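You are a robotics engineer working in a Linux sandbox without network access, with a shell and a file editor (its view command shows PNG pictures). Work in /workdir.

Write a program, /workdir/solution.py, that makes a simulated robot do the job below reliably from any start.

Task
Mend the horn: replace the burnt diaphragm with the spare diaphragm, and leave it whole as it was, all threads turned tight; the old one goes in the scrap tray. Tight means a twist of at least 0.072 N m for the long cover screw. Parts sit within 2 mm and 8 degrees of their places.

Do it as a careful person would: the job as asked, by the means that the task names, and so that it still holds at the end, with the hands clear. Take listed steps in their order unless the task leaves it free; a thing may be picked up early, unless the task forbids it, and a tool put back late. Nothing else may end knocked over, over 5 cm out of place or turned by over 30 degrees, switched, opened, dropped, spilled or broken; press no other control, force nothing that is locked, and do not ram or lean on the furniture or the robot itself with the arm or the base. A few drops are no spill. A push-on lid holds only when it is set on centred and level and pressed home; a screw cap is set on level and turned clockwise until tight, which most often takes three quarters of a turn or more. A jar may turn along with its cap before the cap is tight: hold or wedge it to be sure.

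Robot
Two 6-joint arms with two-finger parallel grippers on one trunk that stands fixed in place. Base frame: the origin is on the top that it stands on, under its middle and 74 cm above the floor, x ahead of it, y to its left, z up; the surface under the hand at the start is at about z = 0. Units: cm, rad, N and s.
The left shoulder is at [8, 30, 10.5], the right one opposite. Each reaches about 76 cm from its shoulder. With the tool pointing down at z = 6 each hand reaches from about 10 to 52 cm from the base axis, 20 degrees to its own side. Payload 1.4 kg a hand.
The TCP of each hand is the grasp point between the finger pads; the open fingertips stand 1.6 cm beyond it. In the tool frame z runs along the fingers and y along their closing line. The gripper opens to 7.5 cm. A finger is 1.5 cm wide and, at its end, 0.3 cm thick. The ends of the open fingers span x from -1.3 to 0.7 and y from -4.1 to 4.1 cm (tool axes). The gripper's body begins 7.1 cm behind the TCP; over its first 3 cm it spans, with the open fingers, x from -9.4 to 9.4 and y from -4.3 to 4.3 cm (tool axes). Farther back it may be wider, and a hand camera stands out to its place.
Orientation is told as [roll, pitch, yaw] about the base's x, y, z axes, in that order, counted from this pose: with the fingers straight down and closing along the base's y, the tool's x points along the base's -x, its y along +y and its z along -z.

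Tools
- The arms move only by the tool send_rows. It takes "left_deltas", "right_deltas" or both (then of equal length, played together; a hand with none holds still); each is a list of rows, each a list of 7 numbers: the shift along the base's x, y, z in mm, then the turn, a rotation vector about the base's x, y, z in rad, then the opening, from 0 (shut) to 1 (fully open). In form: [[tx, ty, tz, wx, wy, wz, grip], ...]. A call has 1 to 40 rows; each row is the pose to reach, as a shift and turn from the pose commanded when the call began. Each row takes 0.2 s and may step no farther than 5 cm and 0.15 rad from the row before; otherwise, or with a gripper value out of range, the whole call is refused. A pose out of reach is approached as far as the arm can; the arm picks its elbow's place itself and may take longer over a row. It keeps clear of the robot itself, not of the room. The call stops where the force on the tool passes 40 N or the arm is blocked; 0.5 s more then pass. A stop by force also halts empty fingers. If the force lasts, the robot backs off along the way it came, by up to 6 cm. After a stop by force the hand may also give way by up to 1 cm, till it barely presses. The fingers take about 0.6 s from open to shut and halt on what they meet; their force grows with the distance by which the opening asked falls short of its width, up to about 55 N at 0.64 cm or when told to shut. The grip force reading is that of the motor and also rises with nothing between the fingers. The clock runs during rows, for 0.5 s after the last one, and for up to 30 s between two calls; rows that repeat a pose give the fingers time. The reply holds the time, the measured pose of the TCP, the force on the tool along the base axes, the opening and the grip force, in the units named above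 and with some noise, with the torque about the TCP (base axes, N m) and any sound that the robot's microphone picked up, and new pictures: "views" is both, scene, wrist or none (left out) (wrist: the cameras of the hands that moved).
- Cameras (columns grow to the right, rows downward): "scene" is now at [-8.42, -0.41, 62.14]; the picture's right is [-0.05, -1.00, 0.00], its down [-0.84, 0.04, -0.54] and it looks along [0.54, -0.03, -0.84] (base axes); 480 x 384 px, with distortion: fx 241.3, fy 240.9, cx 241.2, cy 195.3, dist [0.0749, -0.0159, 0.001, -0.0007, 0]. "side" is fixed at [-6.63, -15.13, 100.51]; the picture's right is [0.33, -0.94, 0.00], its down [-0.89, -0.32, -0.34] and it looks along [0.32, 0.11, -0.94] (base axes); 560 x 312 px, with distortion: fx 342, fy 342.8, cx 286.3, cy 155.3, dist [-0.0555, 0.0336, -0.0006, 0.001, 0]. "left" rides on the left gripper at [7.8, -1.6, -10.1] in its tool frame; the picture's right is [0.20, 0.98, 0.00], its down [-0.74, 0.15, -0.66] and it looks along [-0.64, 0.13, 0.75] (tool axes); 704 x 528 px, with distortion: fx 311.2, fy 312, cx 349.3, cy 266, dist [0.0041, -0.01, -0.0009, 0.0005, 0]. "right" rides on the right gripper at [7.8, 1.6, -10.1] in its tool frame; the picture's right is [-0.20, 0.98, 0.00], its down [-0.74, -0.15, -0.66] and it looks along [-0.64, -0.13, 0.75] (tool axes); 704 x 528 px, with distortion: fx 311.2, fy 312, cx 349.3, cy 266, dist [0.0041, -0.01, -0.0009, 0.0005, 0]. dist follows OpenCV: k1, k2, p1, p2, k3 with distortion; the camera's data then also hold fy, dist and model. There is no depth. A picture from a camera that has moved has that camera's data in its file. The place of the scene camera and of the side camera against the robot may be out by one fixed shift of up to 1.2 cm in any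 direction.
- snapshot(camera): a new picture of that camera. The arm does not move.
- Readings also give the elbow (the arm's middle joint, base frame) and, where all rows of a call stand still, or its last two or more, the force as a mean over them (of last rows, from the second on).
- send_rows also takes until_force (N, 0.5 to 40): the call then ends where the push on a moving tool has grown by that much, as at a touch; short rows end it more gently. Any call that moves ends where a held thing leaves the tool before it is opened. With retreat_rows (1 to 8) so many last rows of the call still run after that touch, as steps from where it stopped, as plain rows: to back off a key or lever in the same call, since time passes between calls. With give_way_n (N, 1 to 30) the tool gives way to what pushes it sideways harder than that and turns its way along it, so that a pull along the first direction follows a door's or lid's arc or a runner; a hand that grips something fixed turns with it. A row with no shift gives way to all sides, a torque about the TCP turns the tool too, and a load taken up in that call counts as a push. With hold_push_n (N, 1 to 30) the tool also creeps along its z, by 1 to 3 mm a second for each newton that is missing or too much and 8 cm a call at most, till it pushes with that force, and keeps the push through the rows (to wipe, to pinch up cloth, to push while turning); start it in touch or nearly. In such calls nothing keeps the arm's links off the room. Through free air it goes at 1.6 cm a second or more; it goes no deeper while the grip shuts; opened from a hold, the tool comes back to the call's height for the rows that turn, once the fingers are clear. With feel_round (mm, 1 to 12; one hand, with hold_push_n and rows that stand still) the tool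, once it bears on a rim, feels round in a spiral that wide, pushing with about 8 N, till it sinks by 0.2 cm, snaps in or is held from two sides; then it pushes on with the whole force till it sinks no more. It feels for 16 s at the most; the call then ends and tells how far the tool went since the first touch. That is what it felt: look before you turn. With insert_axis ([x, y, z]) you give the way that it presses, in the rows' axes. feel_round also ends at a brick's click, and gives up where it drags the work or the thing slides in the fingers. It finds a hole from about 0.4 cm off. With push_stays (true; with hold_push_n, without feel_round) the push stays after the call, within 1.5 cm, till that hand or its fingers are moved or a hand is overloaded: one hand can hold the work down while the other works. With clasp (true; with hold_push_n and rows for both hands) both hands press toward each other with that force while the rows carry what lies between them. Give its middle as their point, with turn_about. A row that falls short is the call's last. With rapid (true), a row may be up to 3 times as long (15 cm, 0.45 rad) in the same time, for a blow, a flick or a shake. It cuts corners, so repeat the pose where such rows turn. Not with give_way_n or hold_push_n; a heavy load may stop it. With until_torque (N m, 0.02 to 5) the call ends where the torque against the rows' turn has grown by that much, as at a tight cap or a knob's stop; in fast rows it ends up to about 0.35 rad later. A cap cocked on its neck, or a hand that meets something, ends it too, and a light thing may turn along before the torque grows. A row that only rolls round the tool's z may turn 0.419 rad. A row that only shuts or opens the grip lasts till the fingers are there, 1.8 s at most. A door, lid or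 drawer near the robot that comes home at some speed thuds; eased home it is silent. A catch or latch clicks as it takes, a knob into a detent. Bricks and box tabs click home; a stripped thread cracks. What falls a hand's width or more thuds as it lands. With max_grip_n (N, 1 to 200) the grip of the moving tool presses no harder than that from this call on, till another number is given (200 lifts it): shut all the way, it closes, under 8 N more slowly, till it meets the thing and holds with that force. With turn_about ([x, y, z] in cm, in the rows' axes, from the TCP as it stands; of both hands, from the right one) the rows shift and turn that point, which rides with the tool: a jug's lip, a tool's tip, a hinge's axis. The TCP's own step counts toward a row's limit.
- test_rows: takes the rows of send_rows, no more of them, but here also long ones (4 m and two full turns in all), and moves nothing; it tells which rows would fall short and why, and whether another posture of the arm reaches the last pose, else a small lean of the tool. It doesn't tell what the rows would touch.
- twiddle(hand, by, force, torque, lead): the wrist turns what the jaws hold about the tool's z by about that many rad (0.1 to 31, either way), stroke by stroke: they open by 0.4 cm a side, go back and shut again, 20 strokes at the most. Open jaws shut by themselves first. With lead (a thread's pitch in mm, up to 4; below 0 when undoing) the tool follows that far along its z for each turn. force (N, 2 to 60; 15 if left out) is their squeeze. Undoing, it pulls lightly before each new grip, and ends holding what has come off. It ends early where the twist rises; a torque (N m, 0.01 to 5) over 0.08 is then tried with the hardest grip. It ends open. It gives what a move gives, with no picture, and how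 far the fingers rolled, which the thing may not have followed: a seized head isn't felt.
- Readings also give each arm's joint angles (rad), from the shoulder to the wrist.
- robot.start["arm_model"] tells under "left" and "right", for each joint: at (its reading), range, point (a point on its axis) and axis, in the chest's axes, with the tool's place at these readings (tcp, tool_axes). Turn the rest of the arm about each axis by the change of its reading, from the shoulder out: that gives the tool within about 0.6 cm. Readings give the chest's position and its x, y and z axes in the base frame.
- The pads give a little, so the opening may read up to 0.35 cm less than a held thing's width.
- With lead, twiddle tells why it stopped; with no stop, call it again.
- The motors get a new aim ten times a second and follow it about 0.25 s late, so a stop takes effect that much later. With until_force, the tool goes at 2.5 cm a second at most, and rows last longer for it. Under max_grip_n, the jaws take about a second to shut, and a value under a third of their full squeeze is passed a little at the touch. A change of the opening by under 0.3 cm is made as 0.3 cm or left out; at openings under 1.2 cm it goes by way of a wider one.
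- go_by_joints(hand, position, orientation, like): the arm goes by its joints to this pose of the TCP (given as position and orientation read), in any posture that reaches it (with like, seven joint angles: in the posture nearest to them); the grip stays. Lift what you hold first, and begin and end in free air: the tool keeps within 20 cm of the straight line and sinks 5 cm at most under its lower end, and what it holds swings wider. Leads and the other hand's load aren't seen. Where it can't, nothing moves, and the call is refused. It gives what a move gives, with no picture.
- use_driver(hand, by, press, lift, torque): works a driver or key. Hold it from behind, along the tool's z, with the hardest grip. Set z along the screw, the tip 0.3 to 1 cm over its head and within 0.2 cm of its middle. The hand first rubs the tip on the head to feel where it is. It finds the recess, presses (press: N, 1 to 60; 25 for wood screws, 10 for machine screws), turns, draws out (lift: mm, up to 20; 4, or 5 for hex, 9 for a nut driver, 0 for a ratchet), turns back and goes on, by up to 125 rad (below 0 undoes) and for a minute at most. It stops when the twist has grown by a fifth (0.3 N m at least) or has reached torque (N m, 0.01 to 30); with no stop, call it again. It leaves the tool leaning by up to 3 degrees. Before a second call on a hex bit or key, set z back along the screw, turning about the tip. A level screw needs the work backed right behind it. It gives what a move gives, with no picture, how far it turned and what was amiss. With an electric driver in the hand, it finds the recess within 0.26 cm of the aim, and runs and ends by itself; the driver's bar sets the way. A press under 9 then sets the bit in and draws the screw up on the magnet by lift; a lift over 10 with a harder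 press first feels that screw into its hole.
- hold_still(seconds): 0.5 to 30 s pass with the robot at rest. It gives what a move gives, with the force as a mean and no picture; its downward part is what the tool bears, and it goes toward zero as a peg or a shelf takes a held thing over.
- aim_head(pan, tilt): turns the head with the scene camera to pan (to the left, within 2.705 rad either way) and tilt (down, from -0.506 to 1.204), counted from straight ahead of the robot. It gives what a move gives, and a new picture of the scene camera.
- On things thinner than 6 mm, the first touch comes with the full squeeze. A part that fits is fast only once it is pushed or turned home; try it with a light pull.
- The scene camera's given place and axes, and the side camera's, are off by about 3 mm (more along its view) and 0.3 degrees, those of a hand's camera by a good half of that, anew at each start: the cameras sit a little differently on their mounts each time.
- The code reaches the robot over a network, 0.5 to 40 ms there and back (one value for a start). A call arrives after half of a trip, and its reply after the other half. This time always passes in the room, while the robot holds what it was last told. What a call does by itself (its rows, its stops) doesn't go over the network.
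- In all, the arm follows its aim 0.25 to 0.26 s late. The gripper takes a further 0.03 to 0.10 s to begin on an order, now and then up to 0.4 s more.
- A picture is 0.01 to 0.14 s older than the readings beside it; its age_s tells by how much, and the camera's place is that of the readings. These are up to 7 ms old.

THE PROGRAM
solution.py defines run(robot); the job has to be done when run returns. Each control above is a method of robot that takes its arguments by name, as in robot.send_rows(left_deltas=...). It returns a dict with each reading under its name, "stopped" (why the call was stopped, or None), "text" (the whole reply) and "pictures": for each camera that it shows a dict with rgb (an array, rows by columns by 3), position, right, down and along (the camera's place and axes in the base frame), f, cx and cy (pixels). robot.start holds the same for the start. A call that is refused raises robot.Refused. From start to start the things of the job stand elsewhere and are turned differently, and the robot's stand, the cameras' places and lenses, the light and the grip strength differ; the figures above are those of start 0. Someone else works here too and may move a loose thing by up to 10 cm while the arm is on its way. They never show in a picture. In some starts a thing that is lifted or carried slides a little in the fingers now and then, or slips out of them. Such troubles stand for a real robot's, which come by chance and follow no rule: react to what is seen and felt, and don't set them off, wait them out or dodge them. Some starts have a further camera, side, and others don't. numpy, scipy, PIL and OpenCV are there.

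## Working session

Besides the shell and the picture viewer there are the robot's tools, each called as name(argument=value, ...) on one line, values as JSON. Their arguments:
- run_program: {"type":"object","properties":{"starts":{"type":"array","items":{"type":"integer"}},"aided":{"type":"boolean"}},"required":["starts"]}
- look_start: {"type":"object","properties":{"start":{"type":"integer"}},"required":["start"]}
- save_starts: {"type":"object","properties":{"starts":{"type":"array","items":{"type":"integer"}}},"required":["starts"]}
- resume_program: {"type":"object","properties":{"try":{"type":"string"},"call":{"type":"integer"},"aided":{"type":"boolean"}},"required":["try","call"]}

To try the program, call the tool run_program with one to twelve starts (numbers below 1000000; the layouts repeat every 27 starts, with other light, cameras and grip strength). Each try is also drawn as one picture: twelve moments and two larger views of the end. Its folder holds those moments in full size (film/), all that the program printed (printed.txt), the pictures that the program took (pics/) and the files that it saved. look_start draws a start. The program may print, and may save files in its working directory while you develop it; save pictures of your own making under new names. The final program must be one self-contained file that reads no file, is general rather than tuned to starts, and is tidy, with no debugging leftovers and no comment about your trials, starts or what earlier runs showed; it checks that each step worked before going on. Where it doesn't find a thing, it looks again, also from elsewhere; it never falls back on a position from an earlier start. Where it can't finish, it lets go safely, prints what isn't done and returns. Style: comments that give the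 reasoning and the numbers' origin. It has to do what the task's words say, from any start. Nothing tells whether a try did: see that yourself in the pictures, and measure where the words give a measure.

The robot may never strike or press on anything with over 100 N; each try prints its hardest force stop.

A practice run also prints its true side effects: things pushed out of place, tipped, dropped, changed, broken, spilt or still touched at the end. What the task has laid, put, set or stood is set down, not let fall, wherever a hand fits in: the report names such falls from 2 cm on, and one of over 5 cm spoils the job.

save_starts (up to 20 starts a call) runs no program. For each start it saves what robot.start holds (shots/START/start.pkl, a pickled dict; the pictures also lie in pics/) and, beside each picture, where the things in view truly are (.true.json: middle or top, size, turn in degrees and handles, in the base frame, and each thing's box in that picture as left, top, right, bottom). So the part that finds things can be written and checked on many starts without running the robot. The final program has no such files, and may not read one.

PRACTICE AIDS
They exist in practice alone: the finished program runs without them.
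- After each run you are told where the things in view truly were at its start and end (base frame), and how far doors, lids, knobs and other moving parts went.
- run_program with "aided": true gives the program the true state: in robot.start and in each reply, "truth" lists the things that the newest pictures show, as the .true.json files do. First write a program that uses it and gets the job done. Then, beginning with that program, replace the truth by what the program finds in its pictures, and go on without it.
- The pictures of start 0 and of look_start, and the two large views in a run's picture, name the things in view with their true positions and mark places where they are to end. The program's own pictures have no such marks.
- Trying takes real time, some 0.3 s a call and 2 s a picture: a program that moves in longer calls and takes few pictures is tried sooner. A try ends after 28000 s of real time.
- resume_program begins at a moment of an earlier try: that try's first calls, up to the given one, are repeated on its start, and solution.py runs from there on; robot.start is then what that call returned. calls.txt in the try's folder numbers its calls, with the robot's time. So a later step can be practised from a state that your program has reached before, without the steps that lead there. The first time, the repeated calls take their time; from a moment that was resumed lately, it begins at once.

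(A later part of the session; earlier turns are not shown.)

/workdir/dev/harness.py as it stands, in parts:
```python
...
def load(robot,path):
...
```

run_program(starts=[393,394,395,396,397,398,399,400,401,402,403,404])

```text
start 393: the program ran to its end; ended at 818 s after 521 calls; force stops 0; side effects: none; picture: runs/101_start393/film.png
truly, at the start (base frame, cm): spare diaphragm middle [37.9, -20.8, 0.8], turned -3.0 degrees; blue driver cover middle [33.2, -5.0, 9.8], turned -90.0 degrees; scrap top [33.8, 23.0, 0.4], turned -90.0 degrees; cross screwdriver middle [39.9, -33.8, 10.1], turned 7.0 degrees; scrap tray middle [33.8, 23.0, 1.5], turned -90.0 degrees; way bar (green end pushed in: it drives in; red: o middle [31.7, -34.3, 10.9], slid to -0.5 (shut -0.5, open 0.5); tool block middle [35.8, -34.2, 3.5], turned 7.0 degrees; electric cross screwdriver middle [31.8, -34.9, 15.9], turned 9.0 degrees; electric cross screwdriver shaft middle [31.6, -34.7, 5.5], turned to 0.1 degrees (shut 0.0, open 360.0); pink packing pad middle [23.3, -23.0, 0.4], turned -90.0 degrees; speaker horn middle [32.8, -5.0, 4.2], turned -90.0 degrees; leaflet middle [58.5, -14.3, 13.3], turned -87.0 degrees; spirit bottle middle [18.3, -33.0, 4.1], turned -91.0 degrees; screw block middle [21.8, 11.0, 1.3], turned -90.0 degrees
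truly, at the end (base frame, cm): spare diaphragm middle [32.7, -5.0, 8.6], turned -90.0 degrees; blue driver cover middle [33.2, -5.0, 9.8], turned -89.0 degrees; long cover screw middle [36.9, -5.1, 9.0], turned 146.0 degrees; long cover screw middle [30.7, -1.5, 9.0], turned -108.0 degrees; long cover screw middle [30.7, -8.6, 9.0], turned -120.0 degrees; burnt diaphragm middle [33.6, 23.3, 1.2], turned -51.0 degrees; scrap top [33.8, 23.0, 0.4], turned -90.0 degrees; electric cross screwdriver middle [31.9, -35.0, 15.9], turned 9.0 degrees; way bar (green end pushed in: it drives in; red: o middle [31.9, -35.3, 10.8], slid to 0.5 (shut -0.5, open 0.5); cross screwdriver middle [40.0, -33.8, 10.1], turned 7.0 degrees; electric cross screwdriver shaft middle [31.7, -34.7, 5.5], turned to 7846.0 degrees (shut 0.0, open 360.0); spirit bottle middle [18.3, -33.0, 4.1], turned -91.0 degrees; tool block middle [35.8, -34.2, 3.5], turned 7.0 degrees; pink packing pad middle [23.3, -23.0, 0.4], turned -90.0 degrees; scrap tray middle [33.8, 23.0, 1.5], turned -90.0 degrees; screw block middle [21.8, 11.0, 1.3], turned -90.0 degrees
truly, parts that move: way bar (green end pushed in: it drives in; red: o slides from -5 (shut) to 5 (open) mm: -5 at the start, -5 to 5 on the way, 5 at the end; electric cross screwdriver shaft turns from 0 (shut) to 360 (open) degrees: 0.1 at the start, 0.1 to 13730.8 on the way, 7846 at the end

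start 394: the program ran to its end; ended at 867 s after 553 calls; force stops 0; side effects: none; picture: runs/101_start394/film.png
truly, at the start (base frame, cm): spare diaphragm middle [35.8, -28.8, 0.8], turned 104.0 degrees; blue driver cover middle [38.2, -10.0, 9.8], turned -90.0 degrees; scrap top [38.8, 18.0, 0.4], turned -90.0 degrees; scrap tray middle [38.8, 18.0, 1.5], turned -90.0 degrees; pink packing pad middle [28.3, -28.0, 0.4], turned -90.0 degrees; cross screwdriver middle [44.9, -45.7, 10.1], turned 10.0 degrees; way bar (green end pushed in: it drives in; red: o middle [36.6, -46.5, 10.8], slid to -0.5 (shut -0.5, open 0.5); electric cross screwdriver middle [36.7, -47.0, 15.9], turned 10.0 degrees; tool block middle [40.8, -46.4, 3.5], turned 10.0 degrees; electric cross screwdriver shaft middle [36.7, -47.1, 5.5], turned to 0.1 degrees (shut 0.0, open 360.0); spirit bottle middle [23.3, -38.0, 4.1], turned -91.0 degrees; speaker horn middle [37.8, -10.0, 4.2], turned -90.0 degrees; screw block middle [26.8, 6.0, 1.3], turned -90.0 degrees; leaflet middle [65.6, -8.9, 13.3], turned -97.0 degrees
truly, at the end (base frame, cm): spare diaphragm middle [37.9, -10.2, 8.6], turned -91.0 degrees; blue driver cover middle [38.3, -10.2, 9.8], turned -90.0 degrees; long cover screw middle [42.0, -10.2, 9.0], turned 121.0 degrees; long cover screw middle [35.9, -6.6, 9.0], turned 77.0 degrees; long cover screw middle [35.8, -13.7, 9.0], turned -108.0 degrees; burnt diaphragm middle [38.9, 17.9, 1.2], turned -57.0 degrees; scrap top [38.9, 18.0, 0.4], turned -90.0 degrees; electric cross screwdriver middle [36.9, -47.0, 15.9], turned 10.0 degrees; spirit bottle middle [23.3, -38.0, 4.1], turned -91.0 degrees; pink packing pad middle [28.3,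 -28.0, 0.4], turned -90.0 degrees; way bar (green end pushed in: it drives in; red: o middle [36.9, -47.5, 10.9], slid to 0.5 (shut -0.5, open 0.5); cross screwdriver middle [44.9, -45.7, 10.1], turned 10.0 degrees; electric cross screwdriver shaft middle [36.7, -47.1, 5.5], turned to 8763.6 degrees (shut 0.0, open 360.0); scrap tray middle [38.9, 18.0, 1.5], turned -90.0 degrees; tool block middle [40.8, -46.4, 3.5], turned 10.0 degrees; speaker horn middle [37.9, -10.2, 4.2], turned -91.0 degrees
truly, parts that move: way bar (green end pushed in: it drives in; red: o slides from -5 (shut) to 5 (open) mm: -5 at the start, -5 to 5 on the way, 5 at the end; electric cross screwdriver shaft turns from 0 (shut) to 360 (open) degrees: 0.1 at the start, 0.1 to 14573 on the way, 8763.6 at the end
the cover slipped out of the left hand; looking for it

start 395: the program ran to its end; ended at 861 s after 569 calls; force stops 0; side effects: none; picture: runs/101_start395/film.png
truly, at the start (base frame, cm): spare diaphragm middle [37.7, -33.1, 0.8], turned 106.0 degrees; blue driver cover middle [33.2, -15.0, 9.8], turned -90.0 degrees; scrap top [33.8, 13.0, 0.4], turned -90.0 degrees; cross screwdriver middle [42.2, -44.4, 10.1], turned 18.0 degrees; speaker horn middle [32.8, -15.0, 4.2], turned -90.0 degrees; tool block middle [38.3, -45.7, 3.5], turned 18.0 degrees; electric cross screwdriver middle [34.3, -46.9, 15.9], turned 18.0 degrees; electric cross screwdriver shaft middle [34.3, -46.9, 5.5], turned to 0.1 degrees (shut 0.0, open 360.0); pink packing pad middle [23.3, -33.0, 0.4], turned -90.0 degrees; scrap tray middle [33.8, 13.0, 1.5], turned -90.0 degrees; leaflet middle [62.2, -20.2, 13.3], turned -89.0 degrees; spirit bottle middle [18.3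, -43.0, 4.1], turned -91.0 degrees; screw block middle [21.8, 1.0, 1.3], turned -90.0 degrees
truly, at the end (base frame, cm): spare diaphragm middle [32.7, -15.0, 8.6], turned -91.0 degrees; blue driver cover middle [33.2, -15.1, 9.8], turned -92.0 degrees; long cover screw middle [36.7, -15.2, 9.0], turned 33.0 degrees; long cover screw middle [30.7, -11.4, 9.0], turned 1.0 degrees; burnt diaphragm middle [33.8, 13.0, 1.2], turned -61.0 degrees; scrap top [33.9, 12.9, 0.4], turned -90.0 degrees; electric cross screwdriver middle [34.4, -47.2, 15.9], turned 19.0 degrees; way bar (green end pushed in: it drives in; red: o middle [34.5, -47.6, 10.8], slid to 0.5 (shut -0.5, open 0.5); pink packing pad middle [23.3, -33.0, 0.4], turned -90.0 degrees; cross screwdriver middle [42.2, -44.4, 10.1], turned 18.0 degrees; spirit bottle middle [18.3, -43.0, 4.1], turned -91.0 degrees; electric cross screwdriver shaft middle [34.2, -47.0, 5.5], turned to 8059.5 degrees (shut 0.0, open 360.0); speaker horn middle [32.6, -15.0, 4.2], turned -92.0 degrees; tool block middle [38.3, -45.7, 3.5], turned 18.0 degrees; scrap tray middle [33.9, 12.9, 1.5], turned -90.0 degrees; screw block middle [21.8, 1.0, 1.3], turned -90.0 degrees
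truly, parts that move: electric cross screwdriver shaft turns from 0 (shut) to 360 (open) degrees: 0.1 at the start, 0.1 to 13952.4 on the way, 8059.5 at the end; way bar (green end pushed in: it drives in; red: o slides from -5 (shut) to 5 (open) mm: -5 at the start, -5 to 5 on the way, 5 at the end

start 396: the program ran to its end; ended at 812 s after 549 calls; force stops 0; side effects: none; picture: runs/101_start396/film.png
truly, at the start (base frame, cm): spare diaphragm middle [16.3, -18.8, 1.6], turned -102.0 degrees; blue driver cover middle [33.2, -5.0, 9.8], turned -90.0 degrees; scrap top [33.8, 23.0, 0.4], turned -90.0 degrees; scrap tray middle [33.8, 23.0, 1.5], turned -90.0 degrees; way bar (green end pushed in: it drives in; red: o middle [39.7, -37.6, 10.8], slid to -0.5 (shut -0.5, open 0.5); electric cross screwdriver middle [39.5, -38.0, 15.9], turned -22.0 degrees; electric cross screwdriver shaft middle [39.4, -38.1, 5.5], turned to 0.1 degrees (shut 0.0, open 360.0); speaker horn middle [32.8, -5.0, 4.2], turned -90.0 degrees; tool block middle [43.3, -39.7, 3.5], turned -22.0 degrees; cross screwdriver middle [47.2, -41.2, 10.1], turned -22.0 degrees; spirit bottle middle [18.3, -33.0, 4.1], turned -91.0 degrees; pink packing pad middle [14.8, -15.7, 0.4], turned -113.0 degrees; screw block middle [21.8, 11.0, 1.3], turned -90.0 degrees; leaflet middle [57.8, 2.1, 13.3], turned -82.0 degrees
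truly, at the end (base frame, cm): spare diaphragm middle [32.8, -5.0, 8.6], turned -90.0 degrees; blue driver cover middle [33.2, -5.1, 9.8], turned -90.0 degrees; long cover screw middle [36.9, -5.1, 9.0], turned -26.0 degrees; long cover screw middle [30.7, -1.4, 9.0], turned 32.0 degrees; burnt diaphragm middle [33.8, 23.3, 1.2], turned -49.0 degrees; scrap top [33.8, 23.0, 0.4], turned -90.0 degrees; electric cross screwdriver middle [39.2, -38.2, 15.9], turned -21.0 degrees; way bar (green end pushed in: it drives in; red: o middle [39.1, -38.6, 10.8], slid to 0.5 (shut -0.5, open 0.5); spirit bottle middle [18.3, -33.0, 4.1], turned -91.0 degrees; scrap tray middle [33.8, 23.0, 1.5], turned -90.0 degrees; electric cross screwdriver shaft middle [39.3, -38.1, 5.5], turned to 8887.0 degrees (shut 0.0, open 360.0); cross screwdriver middle [47.2, -41.2, 10.1], turned -22.0 degrees; screw block middle [21.8, 11.0, 1.3], turned -90.0 degrees; pink packing pad middle [14.8, -15.7, 0.4], turned -113.0 degrees; tool block middle [43.3, -39.7, 3.5], turned -22.0 degrees; speaker horn middle [32.8, -5.0, 4.2], turned -91.0 degrees
truly, parts that move: way bar (green end pushed in: it drives in; red: o slides from -5 (shut) to 5 (open) mm: -5 at the start, -5 to 5 on the way, 5 at the end; electric cross screwdriver shaft turns from 0 (shut) to 360 (open) degrees: 0.1 at the start, 0.1 to 14677.9 on the way, 8887 at the end

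start 397: the program ran to its end; ended at 907 s after 603 calls; force stops 0; side effects: none; picture: runs/101_start397/film.png
truly, at the start (base frame, cm): spare diaphragm middle [17.8, -15.3, 0.8], turned 49.0 degrees; blue driver cover middle [38.2, -10.0, 9.8], turned -90.0 degrees; scrap top [38.8, 18.0, 0.4], turned -90.0 degrees; scrap tray middle [38.8, 18.0, 1.5], turned -90.0 degrees; pink packing pad middle [28.3, -28.0, 0.4], turned -90.0 degrees; way bar (green end pushed in: it drives in; red: o middle [39.3, -46.9, 10.8], slid to -0.5 (shut -0.5, open 0.5); cross screwdriver middle [47.5, -45.6, 10.1], turned 13.0 degrees; electric cross screwdriver middle [39.5, -47.3, 15.9], turned 13.0 degrees; electric cross screwdriver shaft middle [39.4, -47.4, 5.5], turned to 0.1 degrees (shut 0.0, open 360.0); tool block middle [43.5, -46.5, 3.5], turned 13.0 degrees; spirit bottle middle [23.3, -38.0, 4.1], turned -91.0 degrees; speaker horn middle [37.8, -10.0, 4.2], turned -90.0 degrees; screw block middle [26.8, 6.0, 1.3], turned -90.0 degrees; leaflet middle [60.5, -3.6, 13.3], turned -83.0 degrees
truly, at the end (base frame, cm): spare diaphragm middle [37.7, -10.0, 8.6], turned -90.0 degrees; blue driver cover middle [38.1, -10.0, 9.8], turned -90.0 degrees; long cover screw middle [41.8, -10.1, 9.0], turned -90.0 degrees; long cover screw middle [35.7, -6.4, 9.0], turned 146.0 degrees; long cover screw middle [35.6, -13.5, 9.0], turned 95.0 degrees; burnt diaphragm middle [39.1, 17.7, 1.2], turned -58.0 degrees; scrap top [38.9, 18.0, 0.4], turned -90.0 degrees; spirit bottle middle [23.3, -38.0, 4.1], turned -91.0 degrees; electric cross screwdriver middle [39.7, -47.6, 15.9], turned 13.0 degrees; pink packing pad middle [28.3, -28.0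, 0.4], turned -90.0 degrees; way bar (green end pushed in: it drives in; red: o middle [39.6, -48.0, 10.8], slid to 0.5 (shut -0.5, open 0.5); scrap tray middle [38.9, 18.0, 1.5], turned -90.0 degrees; cross screwdriver middle [47.5, -45.6, 10.1], turned 13.0 degrees; electric cross screwdriver shaft middle [39.4, -47.5, 5.5], turned to 8382.6 degrees (shut 0.0, open 360.0); speaker horn middle [37.7, -10.0, 4.2], turned -91.0 degrees; screw block middle [26.8, 6.0, 1.3], turned -90.0 degrees
truly, parts that move: way bar (green end pushed in: it drives in; red: o slides from -5 (shut) to 5 (open) mm: -5 at the start, -5 to 5 on the way, 5 at the end; electric cross screwdriver shaft turns from 0 (shut) to 360 (open) degrees: 0.1 at the start, 0.1 to 14284.8 on the way, 8382.6 at the end
the ring slipped out of the left hand; looking for it

start 398: the program ran to its end; ended at 905 s after 612 calls; force stops 0; side effects: none; picture: runs/101_start398/film.png
truly, at the start (base frame, cm): spare diaphragm middle [28.4, -26.1, 1.6], turned -121.0 degrees; blue driver cover middle [28.2, -10.0, 9.8], turned -90.0 degrees; scrap top [28.8, 18.0, 0.4], turned -90.0 degrees; way bar (green end pushed in: it drives in; red: o middle [32.8, -41.6, 10.8], slid to -0.5 (shut -0.5, open 0.5); electric cross screwdriver middle [32.6, -42.0, 15.9], turned -29.0 degrees; pink packing pad middle [29.7, -28.4, 0.4], turned -117.0 degrees; electric cross screwdriver shaft middle [32.5, -42.0, 5.5], turned to 0.1 degrees (shut 0.0, open 360.0); cross screwdriver middle [39.8, -46.2, 10.1], turned -29.0 degrees; tool block middle [36.2, -44.1, 3.5], turned -29.0 degrees; scrap tray middle [28.8, 18.0, 1.5], turned -90.0 degrees; speaker horn middle [27.8, -10.0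, 4.2], turned -90.0 degrees; leaflet middle [52.2, -7.2, 13.3], turned -81.0 degrees; screw block middle [16.8, 6.0, 1.3], turned -90.0 degrees
truly, at the end (base frame, cm): spare diaphragm middle [27.6, -10.1, 8.6], turned -91.0 degrees; blue driver cover middle [28.0, -10.1, 9.8], turned -91.0 degrees; long cover screw middle [31.7, -10.2, 9.0], turned -74.0 degrees; long cover screw middle [25.6, -6.5, 9.0], turned 105.0 degrees; long cover screw middle [25.4, -13.6, 9.0], turned 174.0 degrees; burnt diaphragm middle [28.9, 17.9, 1.2], turned -57.0 degrees; scrap top [29.0, 17.9, 0.4], turned -90.0 degrees; electric cross screwdriver middle [32.5, -42.3, 15.9], turned -28.0 degrees; way bar (green end pushed in: it drives in; red: o middle [32.3, -42.7, 10.8], slid to 0.5 (shut -0.5, open 0.5); electric cross screwdriver shaft middle [32.6, -42.2, 5.5], turned to 8801.6 degrees (shut 0.0, open 360.0); spirit bottle middle [13.3, -38.0, 4.1], turned -91.0 degrees; pink packing pad middle [29.7, -28.4, 0.4], turned -117.0 degrees; cross screwdriver middle [40.0, -46.3, 10.1], turned -29.0 degrees; scrap tray middle [29.0, 17.9, 1.5], turned -90.0 degrees; tool block middle [36.4, -44.3, 3.5], turned -29.0 degrees; speaker horn middle [27.6, -10.1, 4.2], turned -92.0 degrees
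truly, parts that move: way bar (green end pushed in: it drives in; red: o slides from -5 (shut) to 5 (open) mm: -5 at the start, -5 to 5 on the way, 5 at the end; electric cross screwdriver shaft turns from 0 (shut) to 360 (open) degrees: 0.1 at the start, 0.1 to 15020.1 on the way, 8801.6 at the end

start 399: the program ran to its end; ended at 796 s after 531 calls; force stops 0; side effects: none; picture: runs/101_start399/film.png
truly, at the start (base frame, cm): spare diaphragm middle [19.5, -12.7, 0.8], turned -147.0 degrees; blue driver cover middle [38.2, -10.0, 9.8], turned -90.0 degrees; long cover screw middle [41.9, -10.0, 9.0], turned -90.0 degrees; long cover screw middle [35.8, -13.6, 9.0], turned -90.0 degrees; scrap top [38.8, 18.0, 0.4], turned -90.0 degrees; way bar (green end pushed in: it drives in; red: o middle [41.7, -33.0, 10.8], slid to -0.5 (shut -0.5, open 0.5); electric cross screwdriver middle [41.6, -33.4, 15.9], turned -20.0 degrees; electric cross screwdriver shaft middle [41.5, -33.5, 5.5], turned to 0.1 degrees (shut 0.0, open 360.0); speaker horn middle [37.8, -10.0, 4.2], turned -90.0 degrees; scrap tray middle [38.8, 18.0, 1.5], turned -90.0 degrees; pink packing pad middle [28.3, -28.0, 0.4], turned -90.0 degrees; tool block middle [45.4, -34.9, 3.5], turned -20.0 degrees; cross screwdriver middle [49.3, -36.3, 10.1], turned -20.0 degrees; spirit bottle middle [23.3, -38.0, 4.1], turned -91.0 degrees; screw block middle [26.8, 6.0, 1.3], turned -90.0 degrees; leaflet middle [68.2, -10.0, 13.3], turned -90.0 degrees
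truly, at the end (base frame, cm): spare diaphragm middle [37.7, -10.0, 8.6], turned -90.0 degrees; blue driver cover middle [38.2, -10.1, 9.8], turned -91.0 degrees; long cover screw middle [41.9, -10.0, 9.0], turned 28.0 degrees; long cover screw middle [35.7, -6.5, 9.0], turned -27.0 degrees; long cover screw middle [35.7, -13.6, 9.0], turned 63.0 degrees; burnt diaphragm middle [39.2, 17.7, 1.2], turned -58.0 degrees; scrap top [38.9, 18.0, 0.4], turned -90.0 degrees; electric cross screwdriver middle [41.6, -33.7, 15.9], turned -19.0 degrees; way bar (green end pushed in: it drives in; red: o middle [41.4, -34.1, 10.8], slid to 0.5 (shut -0.5, open 0.5); spirit bottle middle [23.3, -38.0, 4.1], turned -91.0 degrees; pink packing pad middle [28.3, -28.0, 0.4], turned -90.0 degrees; electric cross screwdriver shaft middle [41.4, -33.6, 5.5], turned to 7938.6 degrees (shut 0.0, open 360.0); cross screwdriver middle [49.3, -36.3, 10.1], turned -20.0 degrees; scrap tray middle [38.9, 18.0, 1.5], turned -90.0 degrees; tool block middle [45.4, -35.0, 3.5], turned -20.0 degrees; speaker horn middle [37.7, -10.0, 4.2], turned -90.0 degrees
truly, parts that move: way bar (green end pushed in: it drives in; red: o slides from -5 (shut) to 5 (open) mm: -5 at the start, -5 to 5 on the way, 5 at the end; electric cross screwdriver shaft turns from 0 (shut) to 360 (open) degrees: 0.1 at the start, 0.1 to 13748.6 on the way, 7938.6 at the end

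start 400: the program ran to its end; ended at 794 s after 508 calls; force stops 0; side effects: none; picture: runs/101_start400/film.png
truly, at the start (base frame, cm): spare diaphragm middle [41.1, -32.0, 0.8], turned 137.0 degrees; blue driver cover middle [38.2, -10.0, 9.8], turned -90.0 degrees; scrap top [38.8, 18.0, 0.4], turned -90.0 degrees; way bar (green end pushed in: it drives in; red: o middle [36.9, -42.8, 10.8], slid to -0.5 (shut -0.5, open 0.5); electric cross screwdriver middle [36.8, -43.2, 15.9], turned -21.0 degrees; electric cross screwdriver shaft middle [36.7, -43.3, 5.5], turned to 0.1 degrees (shut 0.0, open 360.0); scrap tray middle [38.8, 18.0, 1.5], turned -90.0 degrees; pink packing pad middle [28.3, -28.0, 0.4], turned -90.0 degrees; cross screwdriver middle [44.5, -46.3, 10.1], turned -21.0 degrees; tool block middle [40.6, -44.8, 3.5], turned -21.0 degrees; spirit bottle middle [23.3, -38.0, 4.1], turned -91.0 degrees; speaker horn middle [37.8, -10.0, 4.2], turned -90.0 degrees; screw block middle [26.8, 6.0, 1.3], turned -90.0 degrees; leaflet middle [61.5, -4.3, 13.3], turned -95.0 degrees
truly, at the end (base frame, cm): spare diaphragm middle [37.7, -10.0, 8.6], turned -90.0 degrees; blue driver cover middle [38.3, -10.0, 9.8], turned -90.0 degrees; long cover screw middle [41.8, -10.1, 9.0], turned 136.0 degrees; long cover screw middle [35.7, -6.5, 9.0], turned 75.0 degrees; long cover screw middle [35.7, -13.6, 9.0], turned -70.0 degrees; burnt diaphragm middle [39.2, 17.8, 1.2], turned -57.0 degrees; scrap top [38.9, 18.0, 0.4], turned -90.0 degrees; electric cross screwdriver middle [36.8, -43.6, 15.9], turned -20.0 degrees; way bar (green end pushed in: it drives in; red: o middle [36.6, -44.0, 10.8], slid to 0.5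 (shut -0.5, open 0.5); spirit bottle middle [23.3, -38.0, 4.1], turned -91.0 degrees; pink packing pad middle [28.3, -28.0, 0.4], turned -90.0 degrees; electric cross screwdriver shaft middle [36.7, -43.3, 5.5], turned to 6856.0 degrees (shut 0.0, open 360.0); cross screwdriver middle [44.5, -46.3, 10.1], turned -21.0 degrees; scrap tray middle [38.9, 18.0, 1.5], turned -90.0 degrees; tool block middle [40.6, -44.8, 3.5], turned -21.0 degrees; speaker horn middle [37.7, -10.0, 4.2], turned -90.0 degrees
truly, parts that move: way bar (green end pushed in: it drives in; red: o slides from -5 (shut) to 5 (open) mm: -5 at the start, -5 to 5 on the way, 5 at the end; electric cross screwdriver shaft turns from 0 (shut) to 360 (open) degrees: 0.1 at the start, 0.1 to 12766.6 on the way, 6856 at the end

start 401: the program ran to its end; ended at 861 s after 547 calls; force stops 0; side effects: none; picture: runs/101_start401/film.png
truly, at the start (base frame, cm): spare diaphragm middle [13.4, -6.5, 1.4], turned 23.0 degrees; blue driver cover middle [33.2, -5.0, 9.8], turned -90.0 degrees; scrap top [33.8, 23.0, 0.4], turned -90.0 degrees; way bar (green end pushed in: it drives in; red: o middle [33.9, -39.3, 10.8], slid to -0.5 (shut -0.5, open 0.5); electric cross screwdriver middle [33.8, -39.7, 15.9], turned -20.0 degrees; cross screwdriver middle [41.5, -42.7, 10.1], turned -20.0 degrees; electric cross screwdriver shaft middle [33.7, -39.8, 5.5], turned to 0.1 degrees (shut 0.0, open 360.0); scrap tray middle [33.8, 23.0, 1.5], turned -90.0 degrees; tool block middle [37.6, -41.2, 3.5], turned -20.0 degrees; spirit bottle middle [18.3, -33.0, 4.1], turned -91.0 degrees; speaker horn middle [32.8, -5.0, 4.2], turned -90.0 degrees; leaflet middle [58.1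, 8.6, 13.3], turned -91.0 degrees; screw block middle [21.8, 11.0, 1.3], turned -90.0 degrees; pink packing pad middle [17.9, -9.0, 0.4], turned -65.0 degrees
truly, at the end (base frame, cm): spare diaphragm middle [32.7, -5.0, 8.6], turned -90.0 degrees; blue driver cover middle [33.3, -5.0, 9.8], turned -90.0 degrees; long cover screw middle [36.9, -5.0, 9.0], turned 39.0 degrees; long cover screw middle [30.7, -1.5, 9.0], turned -46.0 degrees; long cover screw middle [30.7, -8.6, 9.0], turned -156.0 degrees; burnt diaphragm middle [33.6, 23.3, 1.2], turned -51.0 degrees; scrap top [33.8, 23.0, 0.4], turned -90.0 degrees; electric cross screwdriver middle [33.8, -40.1, 15.9], turned -21.0 degrees; way bar (green end pushed in: it drives in; red: o middle [33.6, -40.4, 10.8], slid to 0.5 (shut -0.5, open 0.5); spirit bottle middle [18.3, -33.0, 4.1], turned -91.0 degrees; electric cross screwdriver shaft middle [33.7, -39.8, 5.5], turned to 7999.2 degrees (shut 0.0, open 360.0); cross screwdriver middle [41.5, -42.7, 10.1], turned -20.0 degrees; scrap tray middle [33.8, 23.0, 1.5], turned -90.0 degrees; tool block middle [37.7, -41.3, 3.5], turned -20.0 degrees; screw block middle [21.8, 11.0, 1.3], turned -90.0 degrees; pink packing pad middle [17.9, -8.9, 0.4], turned -66.0 degrees
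truly, parts that move: way bar (green end pushed in: it drives in; red: o slides from -5 (shut) to 5 (open) mm: -5 at the start, -5 to 5 on the way, 5 at the end; electric cross screwdriver shaft turns from 0 (shut) to 360 (open) degrees: 0.1 at the start, 0.1 to 13882.5 on the way, 7999.2 at the end

start 402: the program ran to its end; ended at 892 s after 604 calls; force stops 0; side effects: none; picture: runs/101_start402/film.png
truly, at the start (base frame, cm): spare diaphragm middle [19.6, -21.6, 0.8], turned -9.0 degrees; blue driver cover middle [33.2, -15.0, 9.8], turned -90.0 degrees; scrap top [33.8, 13.0, 0.4], turned -90.0 degrees; speaker horn middle [32.8, -15.0, 4.2], turned -90.0 degrees; cross screwdriver middle [40.0, -49.3, 10.1], turned -9.0 degrees; pink packing pad middle [23.3, -33.0, 0.4], turned -90.0 degrees; scrap tray middle [33.8, 13.0, 1.5], turned -90.0 degrees; electric cross screwdriver middle [31.9, -47.9, 15.9], turned -9.0 degrees; tool block middle [36.0, -48.7, 3.5], turned -9.0 degrees; leaflet middle [55.4, -14.4, 13.3], turned -97.0 degrees; spirit bottle middle [18.3, -43.0, 4.1], turned -91.0 degrees; screw block middle [21.8, 1.0, 1.3], turned -90.0 degrees
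truly, at the end (base frame, cm): spare diaphragm middle [32.7, -15.0, 8.6], turned -91.0 degrees; blue driver cover middle [33.1, -15.1, 9.8], turned -90.0 degrees; long cover screw middle [36.7, -15.2, 9.0], turned -129.0 degrees; long cover screw middle [30.7, -11.5, 9.0], turned 59.0 degrees; long cover screw middle [30.5, -18.6, 9.0], turned 101.0 degrees; burnt diaphragm middle [34.5, 12.6, 1.2], turned -61.0 degrees; scrap top [33.9, 13.0, 0.4], turned -90.0 degrees; electric cross screwdriver middle [32.0, -48.3, 15.9], turned -9.0 degrees; way bar (green end pushed in: it drives in; red: o middle [31.8, -48.7, 10.8], slid to 0.5 (shut -0.5, open 0.5); pink packing pad middle [23.3, -33.0, 0.4], turned -90.0 degrees; spirit bottle middle [18.3, -43.0, 4.1], turned -91.0 degrees; speaker horn middle [32.6, -15.1, 4.2], turned -91.0 degrees; cross screwdriver middle [40.1, -49.3, 10.1], turned -9.0 degrees; electric cross screwdriver shaft middle [31.8, -48.0, 5.5], turned to 7126.7 degrees (shut 0.0, open 360.0); scrap tray middle [33.9, 13.0, 1.5], turned -90.0 degrees; tool block middle [36.0, -48.7, 3.5], turned -9.0 degrees
truly, parts that move: way bar (green end pushed in: it drives in; red: o slides from -5 (shut) to 5 (open) mm: -5 at the start, -5 to 5 on the way, 5 at the end; electric cross screwdriver shaft turns from 0 (shut) to 360 (open) degrees: 0.1 at the start, 0.1 to 13001.3 on the way, 7126.7 at the end
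the spare diaphragm slipped out of the left hand; looking for it

start 403: the program ran to its end; ended at 827 s after 505 calls; force stops 0; side effects: none; picture: runs/101_start403/film.png
truly, at the start (base frame, cm): spare diaphragm middle [24.2, -13.8, 0.8], turned 41.0 degrees; blue driver cover middle [38.2, -10.0, 9.8], turned -90.0 degrees; scrap top [38.8, 18.0, 0.4], turned -90.0 degrees; scrap tray middle [38.8, 18.0, 1.5], turned -90.0 degrees; pink packing pad middle [28.3, -28.0, 0.4], turned -90.0 degrees; cross screwdriver middle [45.1, -44.9, 10.1], turned 24.0 degrees; way bar (green end pushed in: it drives in; red: o middle [37.2, -47.7, 10.8], slid to -0.5 (shut -0.5, open 0.5); tool block middle [41.3, -46.5, 3.5], turned 24.0 degrees; electric cross screwdriver middle [37.4, -48.1, 15.9], turned 24.0 degrees; electric cross screwdriver shaft middle [37.4, -48.2, 5.5], turned to 0.1 degrees (shut 0.0, open 360.0); spirit bottle middle [23.3, -38.0, 4.1], turned -91.0 degrees; speaker horn middle [37.8, -10.0, 4.2], turned -90.0 degrees; leaflet middle [64.0, -19.6, 13.3], turned -92.0 degrees; screw block middle [26.8, 6.0, 1.3], turned -90.0 degrees
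truly, at the end (base frame, cm): spare diaphragm middle [37.7, -10.0, 8.6], turned -90.0 degrees; blue driver cover middle [38.2, -10.0, 9.8], turned -90.0 degrees; long cover screw middle [41.8, -10.1, 9.0], turned 179.0 degrees; long cover screw middle [35.7, -6.5, 9.0], turned 113.0 degrees; long cover screw middle [35.7, -13.6, 9.0], turned -14.0 degrees; burnt diaphragm middle [38.7, 18.6, 1.2], turned -56.0 degrees; scrap top [38.8, 18.0, 0.4], turned -90.0 degrees; spirit bottle middle [23.3, -38.0, 4.1], turned -91.0 degrees; electric cross screwdriver middle [37.5, -48.4, 15.9], turned 24.0 degrees; pink packing pad middle [28.3, -28.0, 0.4], turned -90.0 degrees; way bar (green end pushed in: it drives in; red: o middle [37.7, -48.8, 10.8], slid to 0.5 (shut -0.5, open 0.5); cross screwdriver middle [45.1, -44.9, 10.1], turned 24.0 degrees; electric cross screwdriver shaft middle [37.4, -48.3, 5.5], turned to 7785.2 degrees (shut 0.0, open 360.0); scrap tray middle [38.8, 18.0, 1.5], turned -90.0 degrees; speaker horn middle [37.7, -10.0, 4.2], turned -90.0 degrees; tool block middle [41.3, -46.5, 3.5], turned 24.0 degrees
truly, parts that move: way bar (green end pushed in: it drives in; red: o slides from -5 (shut) to 5 (open) mm: -5 at the start, -5 to 5 on the way, 5 at the end; electric cross screwdriver shaft turns from 0 (shut) to 360 (open) degrees: 0.1 at the start, 0.1 to 13674.3 on the way, 7785.2 at the end

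start 404: the program ran to its end; ended at 1008 s after 677 calls; force stops 0; side effects: none; picture: runs/101_start404/film.png
truly, at the start (base frame, cm): spare diaphragm middle [19.4, -14.2, 0.8], turned -134.0 degrees; blue driver cover middle [33.2, -5.0, 9.8], turned -90.0 degrees; scrap top [33.8, 23.0, 0.4], turned -90.0 degrees; cross screwdriver middle [41.0, -39.8, 10.1], turned 2.0 degrees; way bar (green end pushed in: it drives in; red: o middle [32.6, -39.5, 10.8], slid to -0.5 (shut -0.5, open 0.5); scrap tray middle [33.8, 23.0, 1.5], turned -90.0 degrees; electric cross screwdriver middle [32.7, -40.0, 15.9], turned 2.0 degrees; tool block middle [36.8, -40.0, 3.5], turned 2.0 degrees; pink packing pad middle [23.3, -23.0, 0.4], turned -90.0 degrees; spirit bottle middle [18.3, -33.0, 4.1], turned -91.0 degrees; speaker horn middle [32.8, -5.0, 4.2], turned -90.0 degrees; screw block middle [21.8, 11.0, 1.3], turned -90.0 degrees; leaflet middle [57.7, -7.3, 13.3], turned -74.0 degrees
truly, at the end (base frame, cm): spare diaphragm middle [32.7, -5.0, 8.6], turned -89.0 degrees; blue driver cover middle [33.2, -5.0, 9.8], turned -91.0 degrees; long cover screw middle [36.8, -5.1, 9.0], turned -98.0 degrees; long cover screw middle [30.7, -1.5, 9.0], turned -60.0 degrees; burnt diaphragm middle [33.9, 23.3, 1.2], turned -51.0 degrees; scrap top [33.8, 23.0, 0.4], turned -90.0 degrees; electric cross screwdriver middle [32.9, -40.4, 15.9], turned 2.0 degrees; way bar (green end pushed in: it drives in; red: o middle [32.8, -40.8, 10.8], slid to 0.5 (shut -0.5, open 0.5); spirit bottle middle [18.3, -33.0, 4.1], turned -91.0 degrees; cross screwdriver middle [40.9, -39.8, 10.1], turned 2.0 degrees; electric cross screwdriver shaft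 middle [32.6, -40.2, 5.5], turned to 7984.4 degrees (shut 0.0, open 360.0); pink packing pad middle [23.3, -23.0, 0.4], turned -90.0 degrees; tool block middle [36.8, -40.0, 3.5], turned 2.0 degrees; scrap tray middle [33.8, 23.0, 1.5], turned -90.0 degrees; screw block middle [21.8, 11.0, 1.3], turned -90.0 degrees; speaker horn middle [32.7, -5.1, 4.2], turned -91.0 degrees
truly, parts that move: way bar (green end pushed in: it drives in; red: o slides from -5 (shut) to 5 (open) mm: -5 at the start, -5 to 5 on the way, 5 at the end; electric cross screwdriver shaft turns from 0 (shut) to 360 (open) degrees: 0.1 at the start, 0.1 to 13879.4 on the way, 7984.4 at the end
```

```bash
cd /workdir && python dev/endcrop2.py v/a.png 101_start395 101_start396 101_start404; cat dev/endcrop2.py | head -24; python -c "
import cv2; print(cv2.imread('v/a.png').shape)"
```

```text
import sys, glob, cv2, json, numpy as np
out=sys.argv[1]; tiles=[]
for run in sys.argv[2:]:
    ps=sorted(glob.glob(f'/workdir/runs/{run}/pics/*_left.png'))
    pos=lambda p: np.array(json.load(open(p[:-3]+'json'))['position'])
    last=pos(ps[-1]); p=next(p for p in ps[::-1] if np.linalg.norm(pos(p)-last)>6)
    im=cv2.imread(p); hsv=cv2.cvtColor(im,cv2.COLOR_BGR2HSV)
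    m=((hsv[...,0]>100)&(hsv[...,0]<125)&(hsv[...,1]>80)).astype(np.uint8)
    n,l,s,c=cv2.connectedComponentsWithStats(m); k=1+np.argmax(s[1:,4]); x,y=c[k].astype(int)
    im=cv2.copyMakeBorder(im,110,110,110,110,cv2.BORDER_CONSTANT)
    t=cv2.resize(im[y+110-95:y+110+95,x:x+220],None,fx=2,fy=2,interpolation=cv2.INTER_CUBIC)[::-1,::-1].copy()
    cv2.putText(t,run,(5,20),0,.6,(0,0,255),2); tiles.append(t)
while len(tiles)%3: tiles.append(np.zeros_like(tiles[0]))
cv2.imwrite(out,np.vstack([np.hstack(tiles[i:i+3]) for i in range(0,len(tiles),3)]))
(380, 1320, 3)
```

View /workdir/v/a.png

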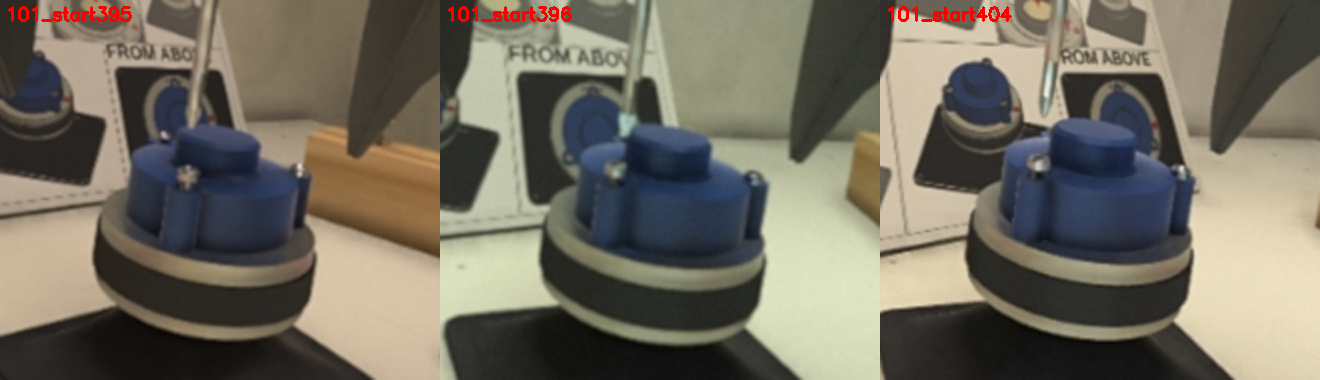

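```bash
cd /workdir && cat > dev/ringcheck.py <<'EOF'
import glob,cv2,json,numpy as np
tiles=[]
for run in sorted(glob.glob('/workdir/runs/101_*')):
    ps=sorted(glob.glob(run+'/pics/*_left.png')); info=[]
    for p in ps:
        im=cv2.imread(p); hsv=cv2.cvtColor(im[90:260,260:440],cv2.COLOR_BGR2HSV)
        info.append((((hsv[...,0]>100)&(hsv[...,0]<125)&(hsv[...,1]>80)).mean(),json.load(open(p[:-3]+'json'))['position'][2]))
    k=max(i for i,(b,z) in enumerate(info) if b>.15 and z<13.5)+1
    t=cv2.resize(cv2.imread(ps[k])[0:200,210:490],(364,260))[::-1,::-1].copy()
    cv2.putText(t,run[-3:],(5,20),0,.7,(0,0,255),2); tiles.append(t)
cv2.imwrite('/workdir/v/b.png',np.vstack([np.hstack(tiles[i:i+4]) for i in range(0,12,4)]))
EOF
python dev/ringcheck.py; cmp solution.py runs/101_start404/solution.py && echo same
```

```text
same
```

View /workdir/v/b.png

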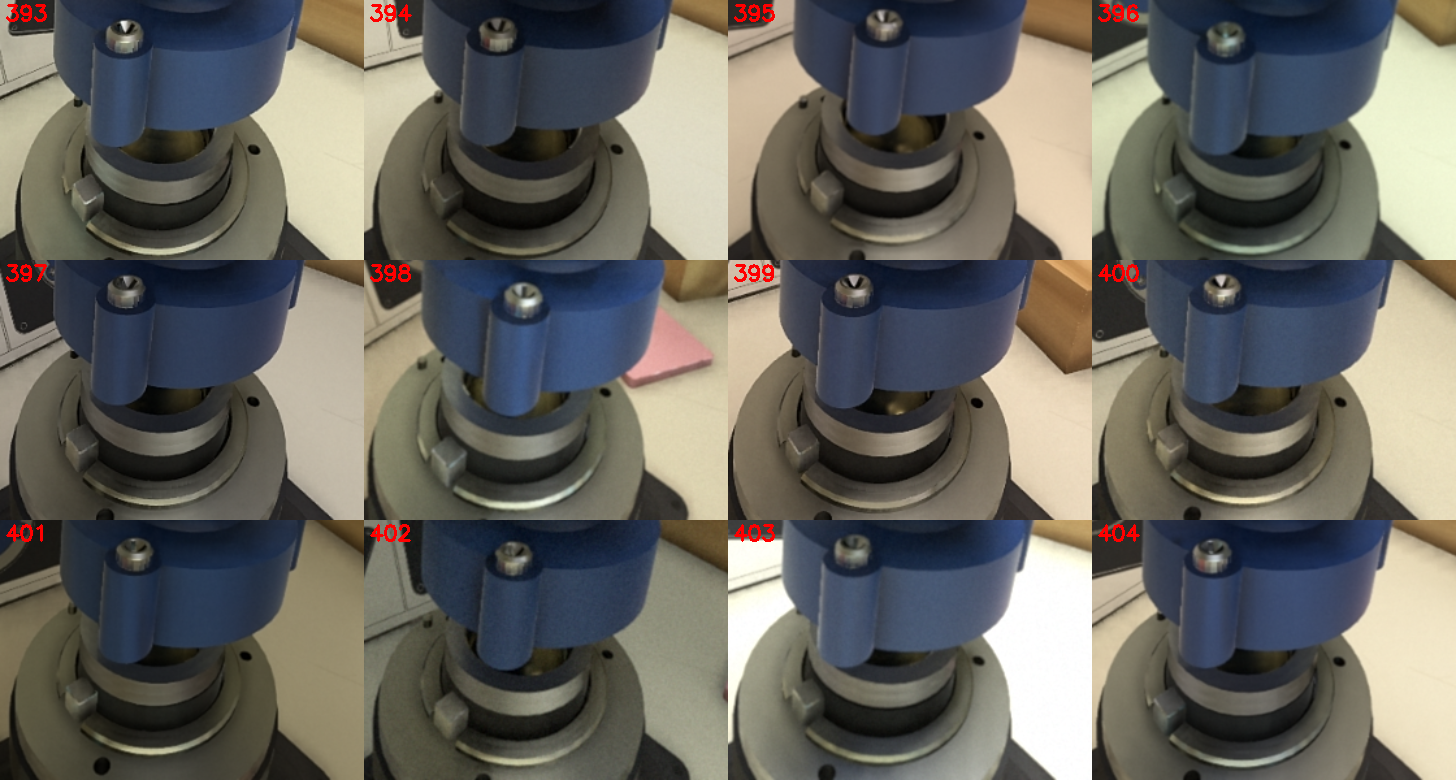

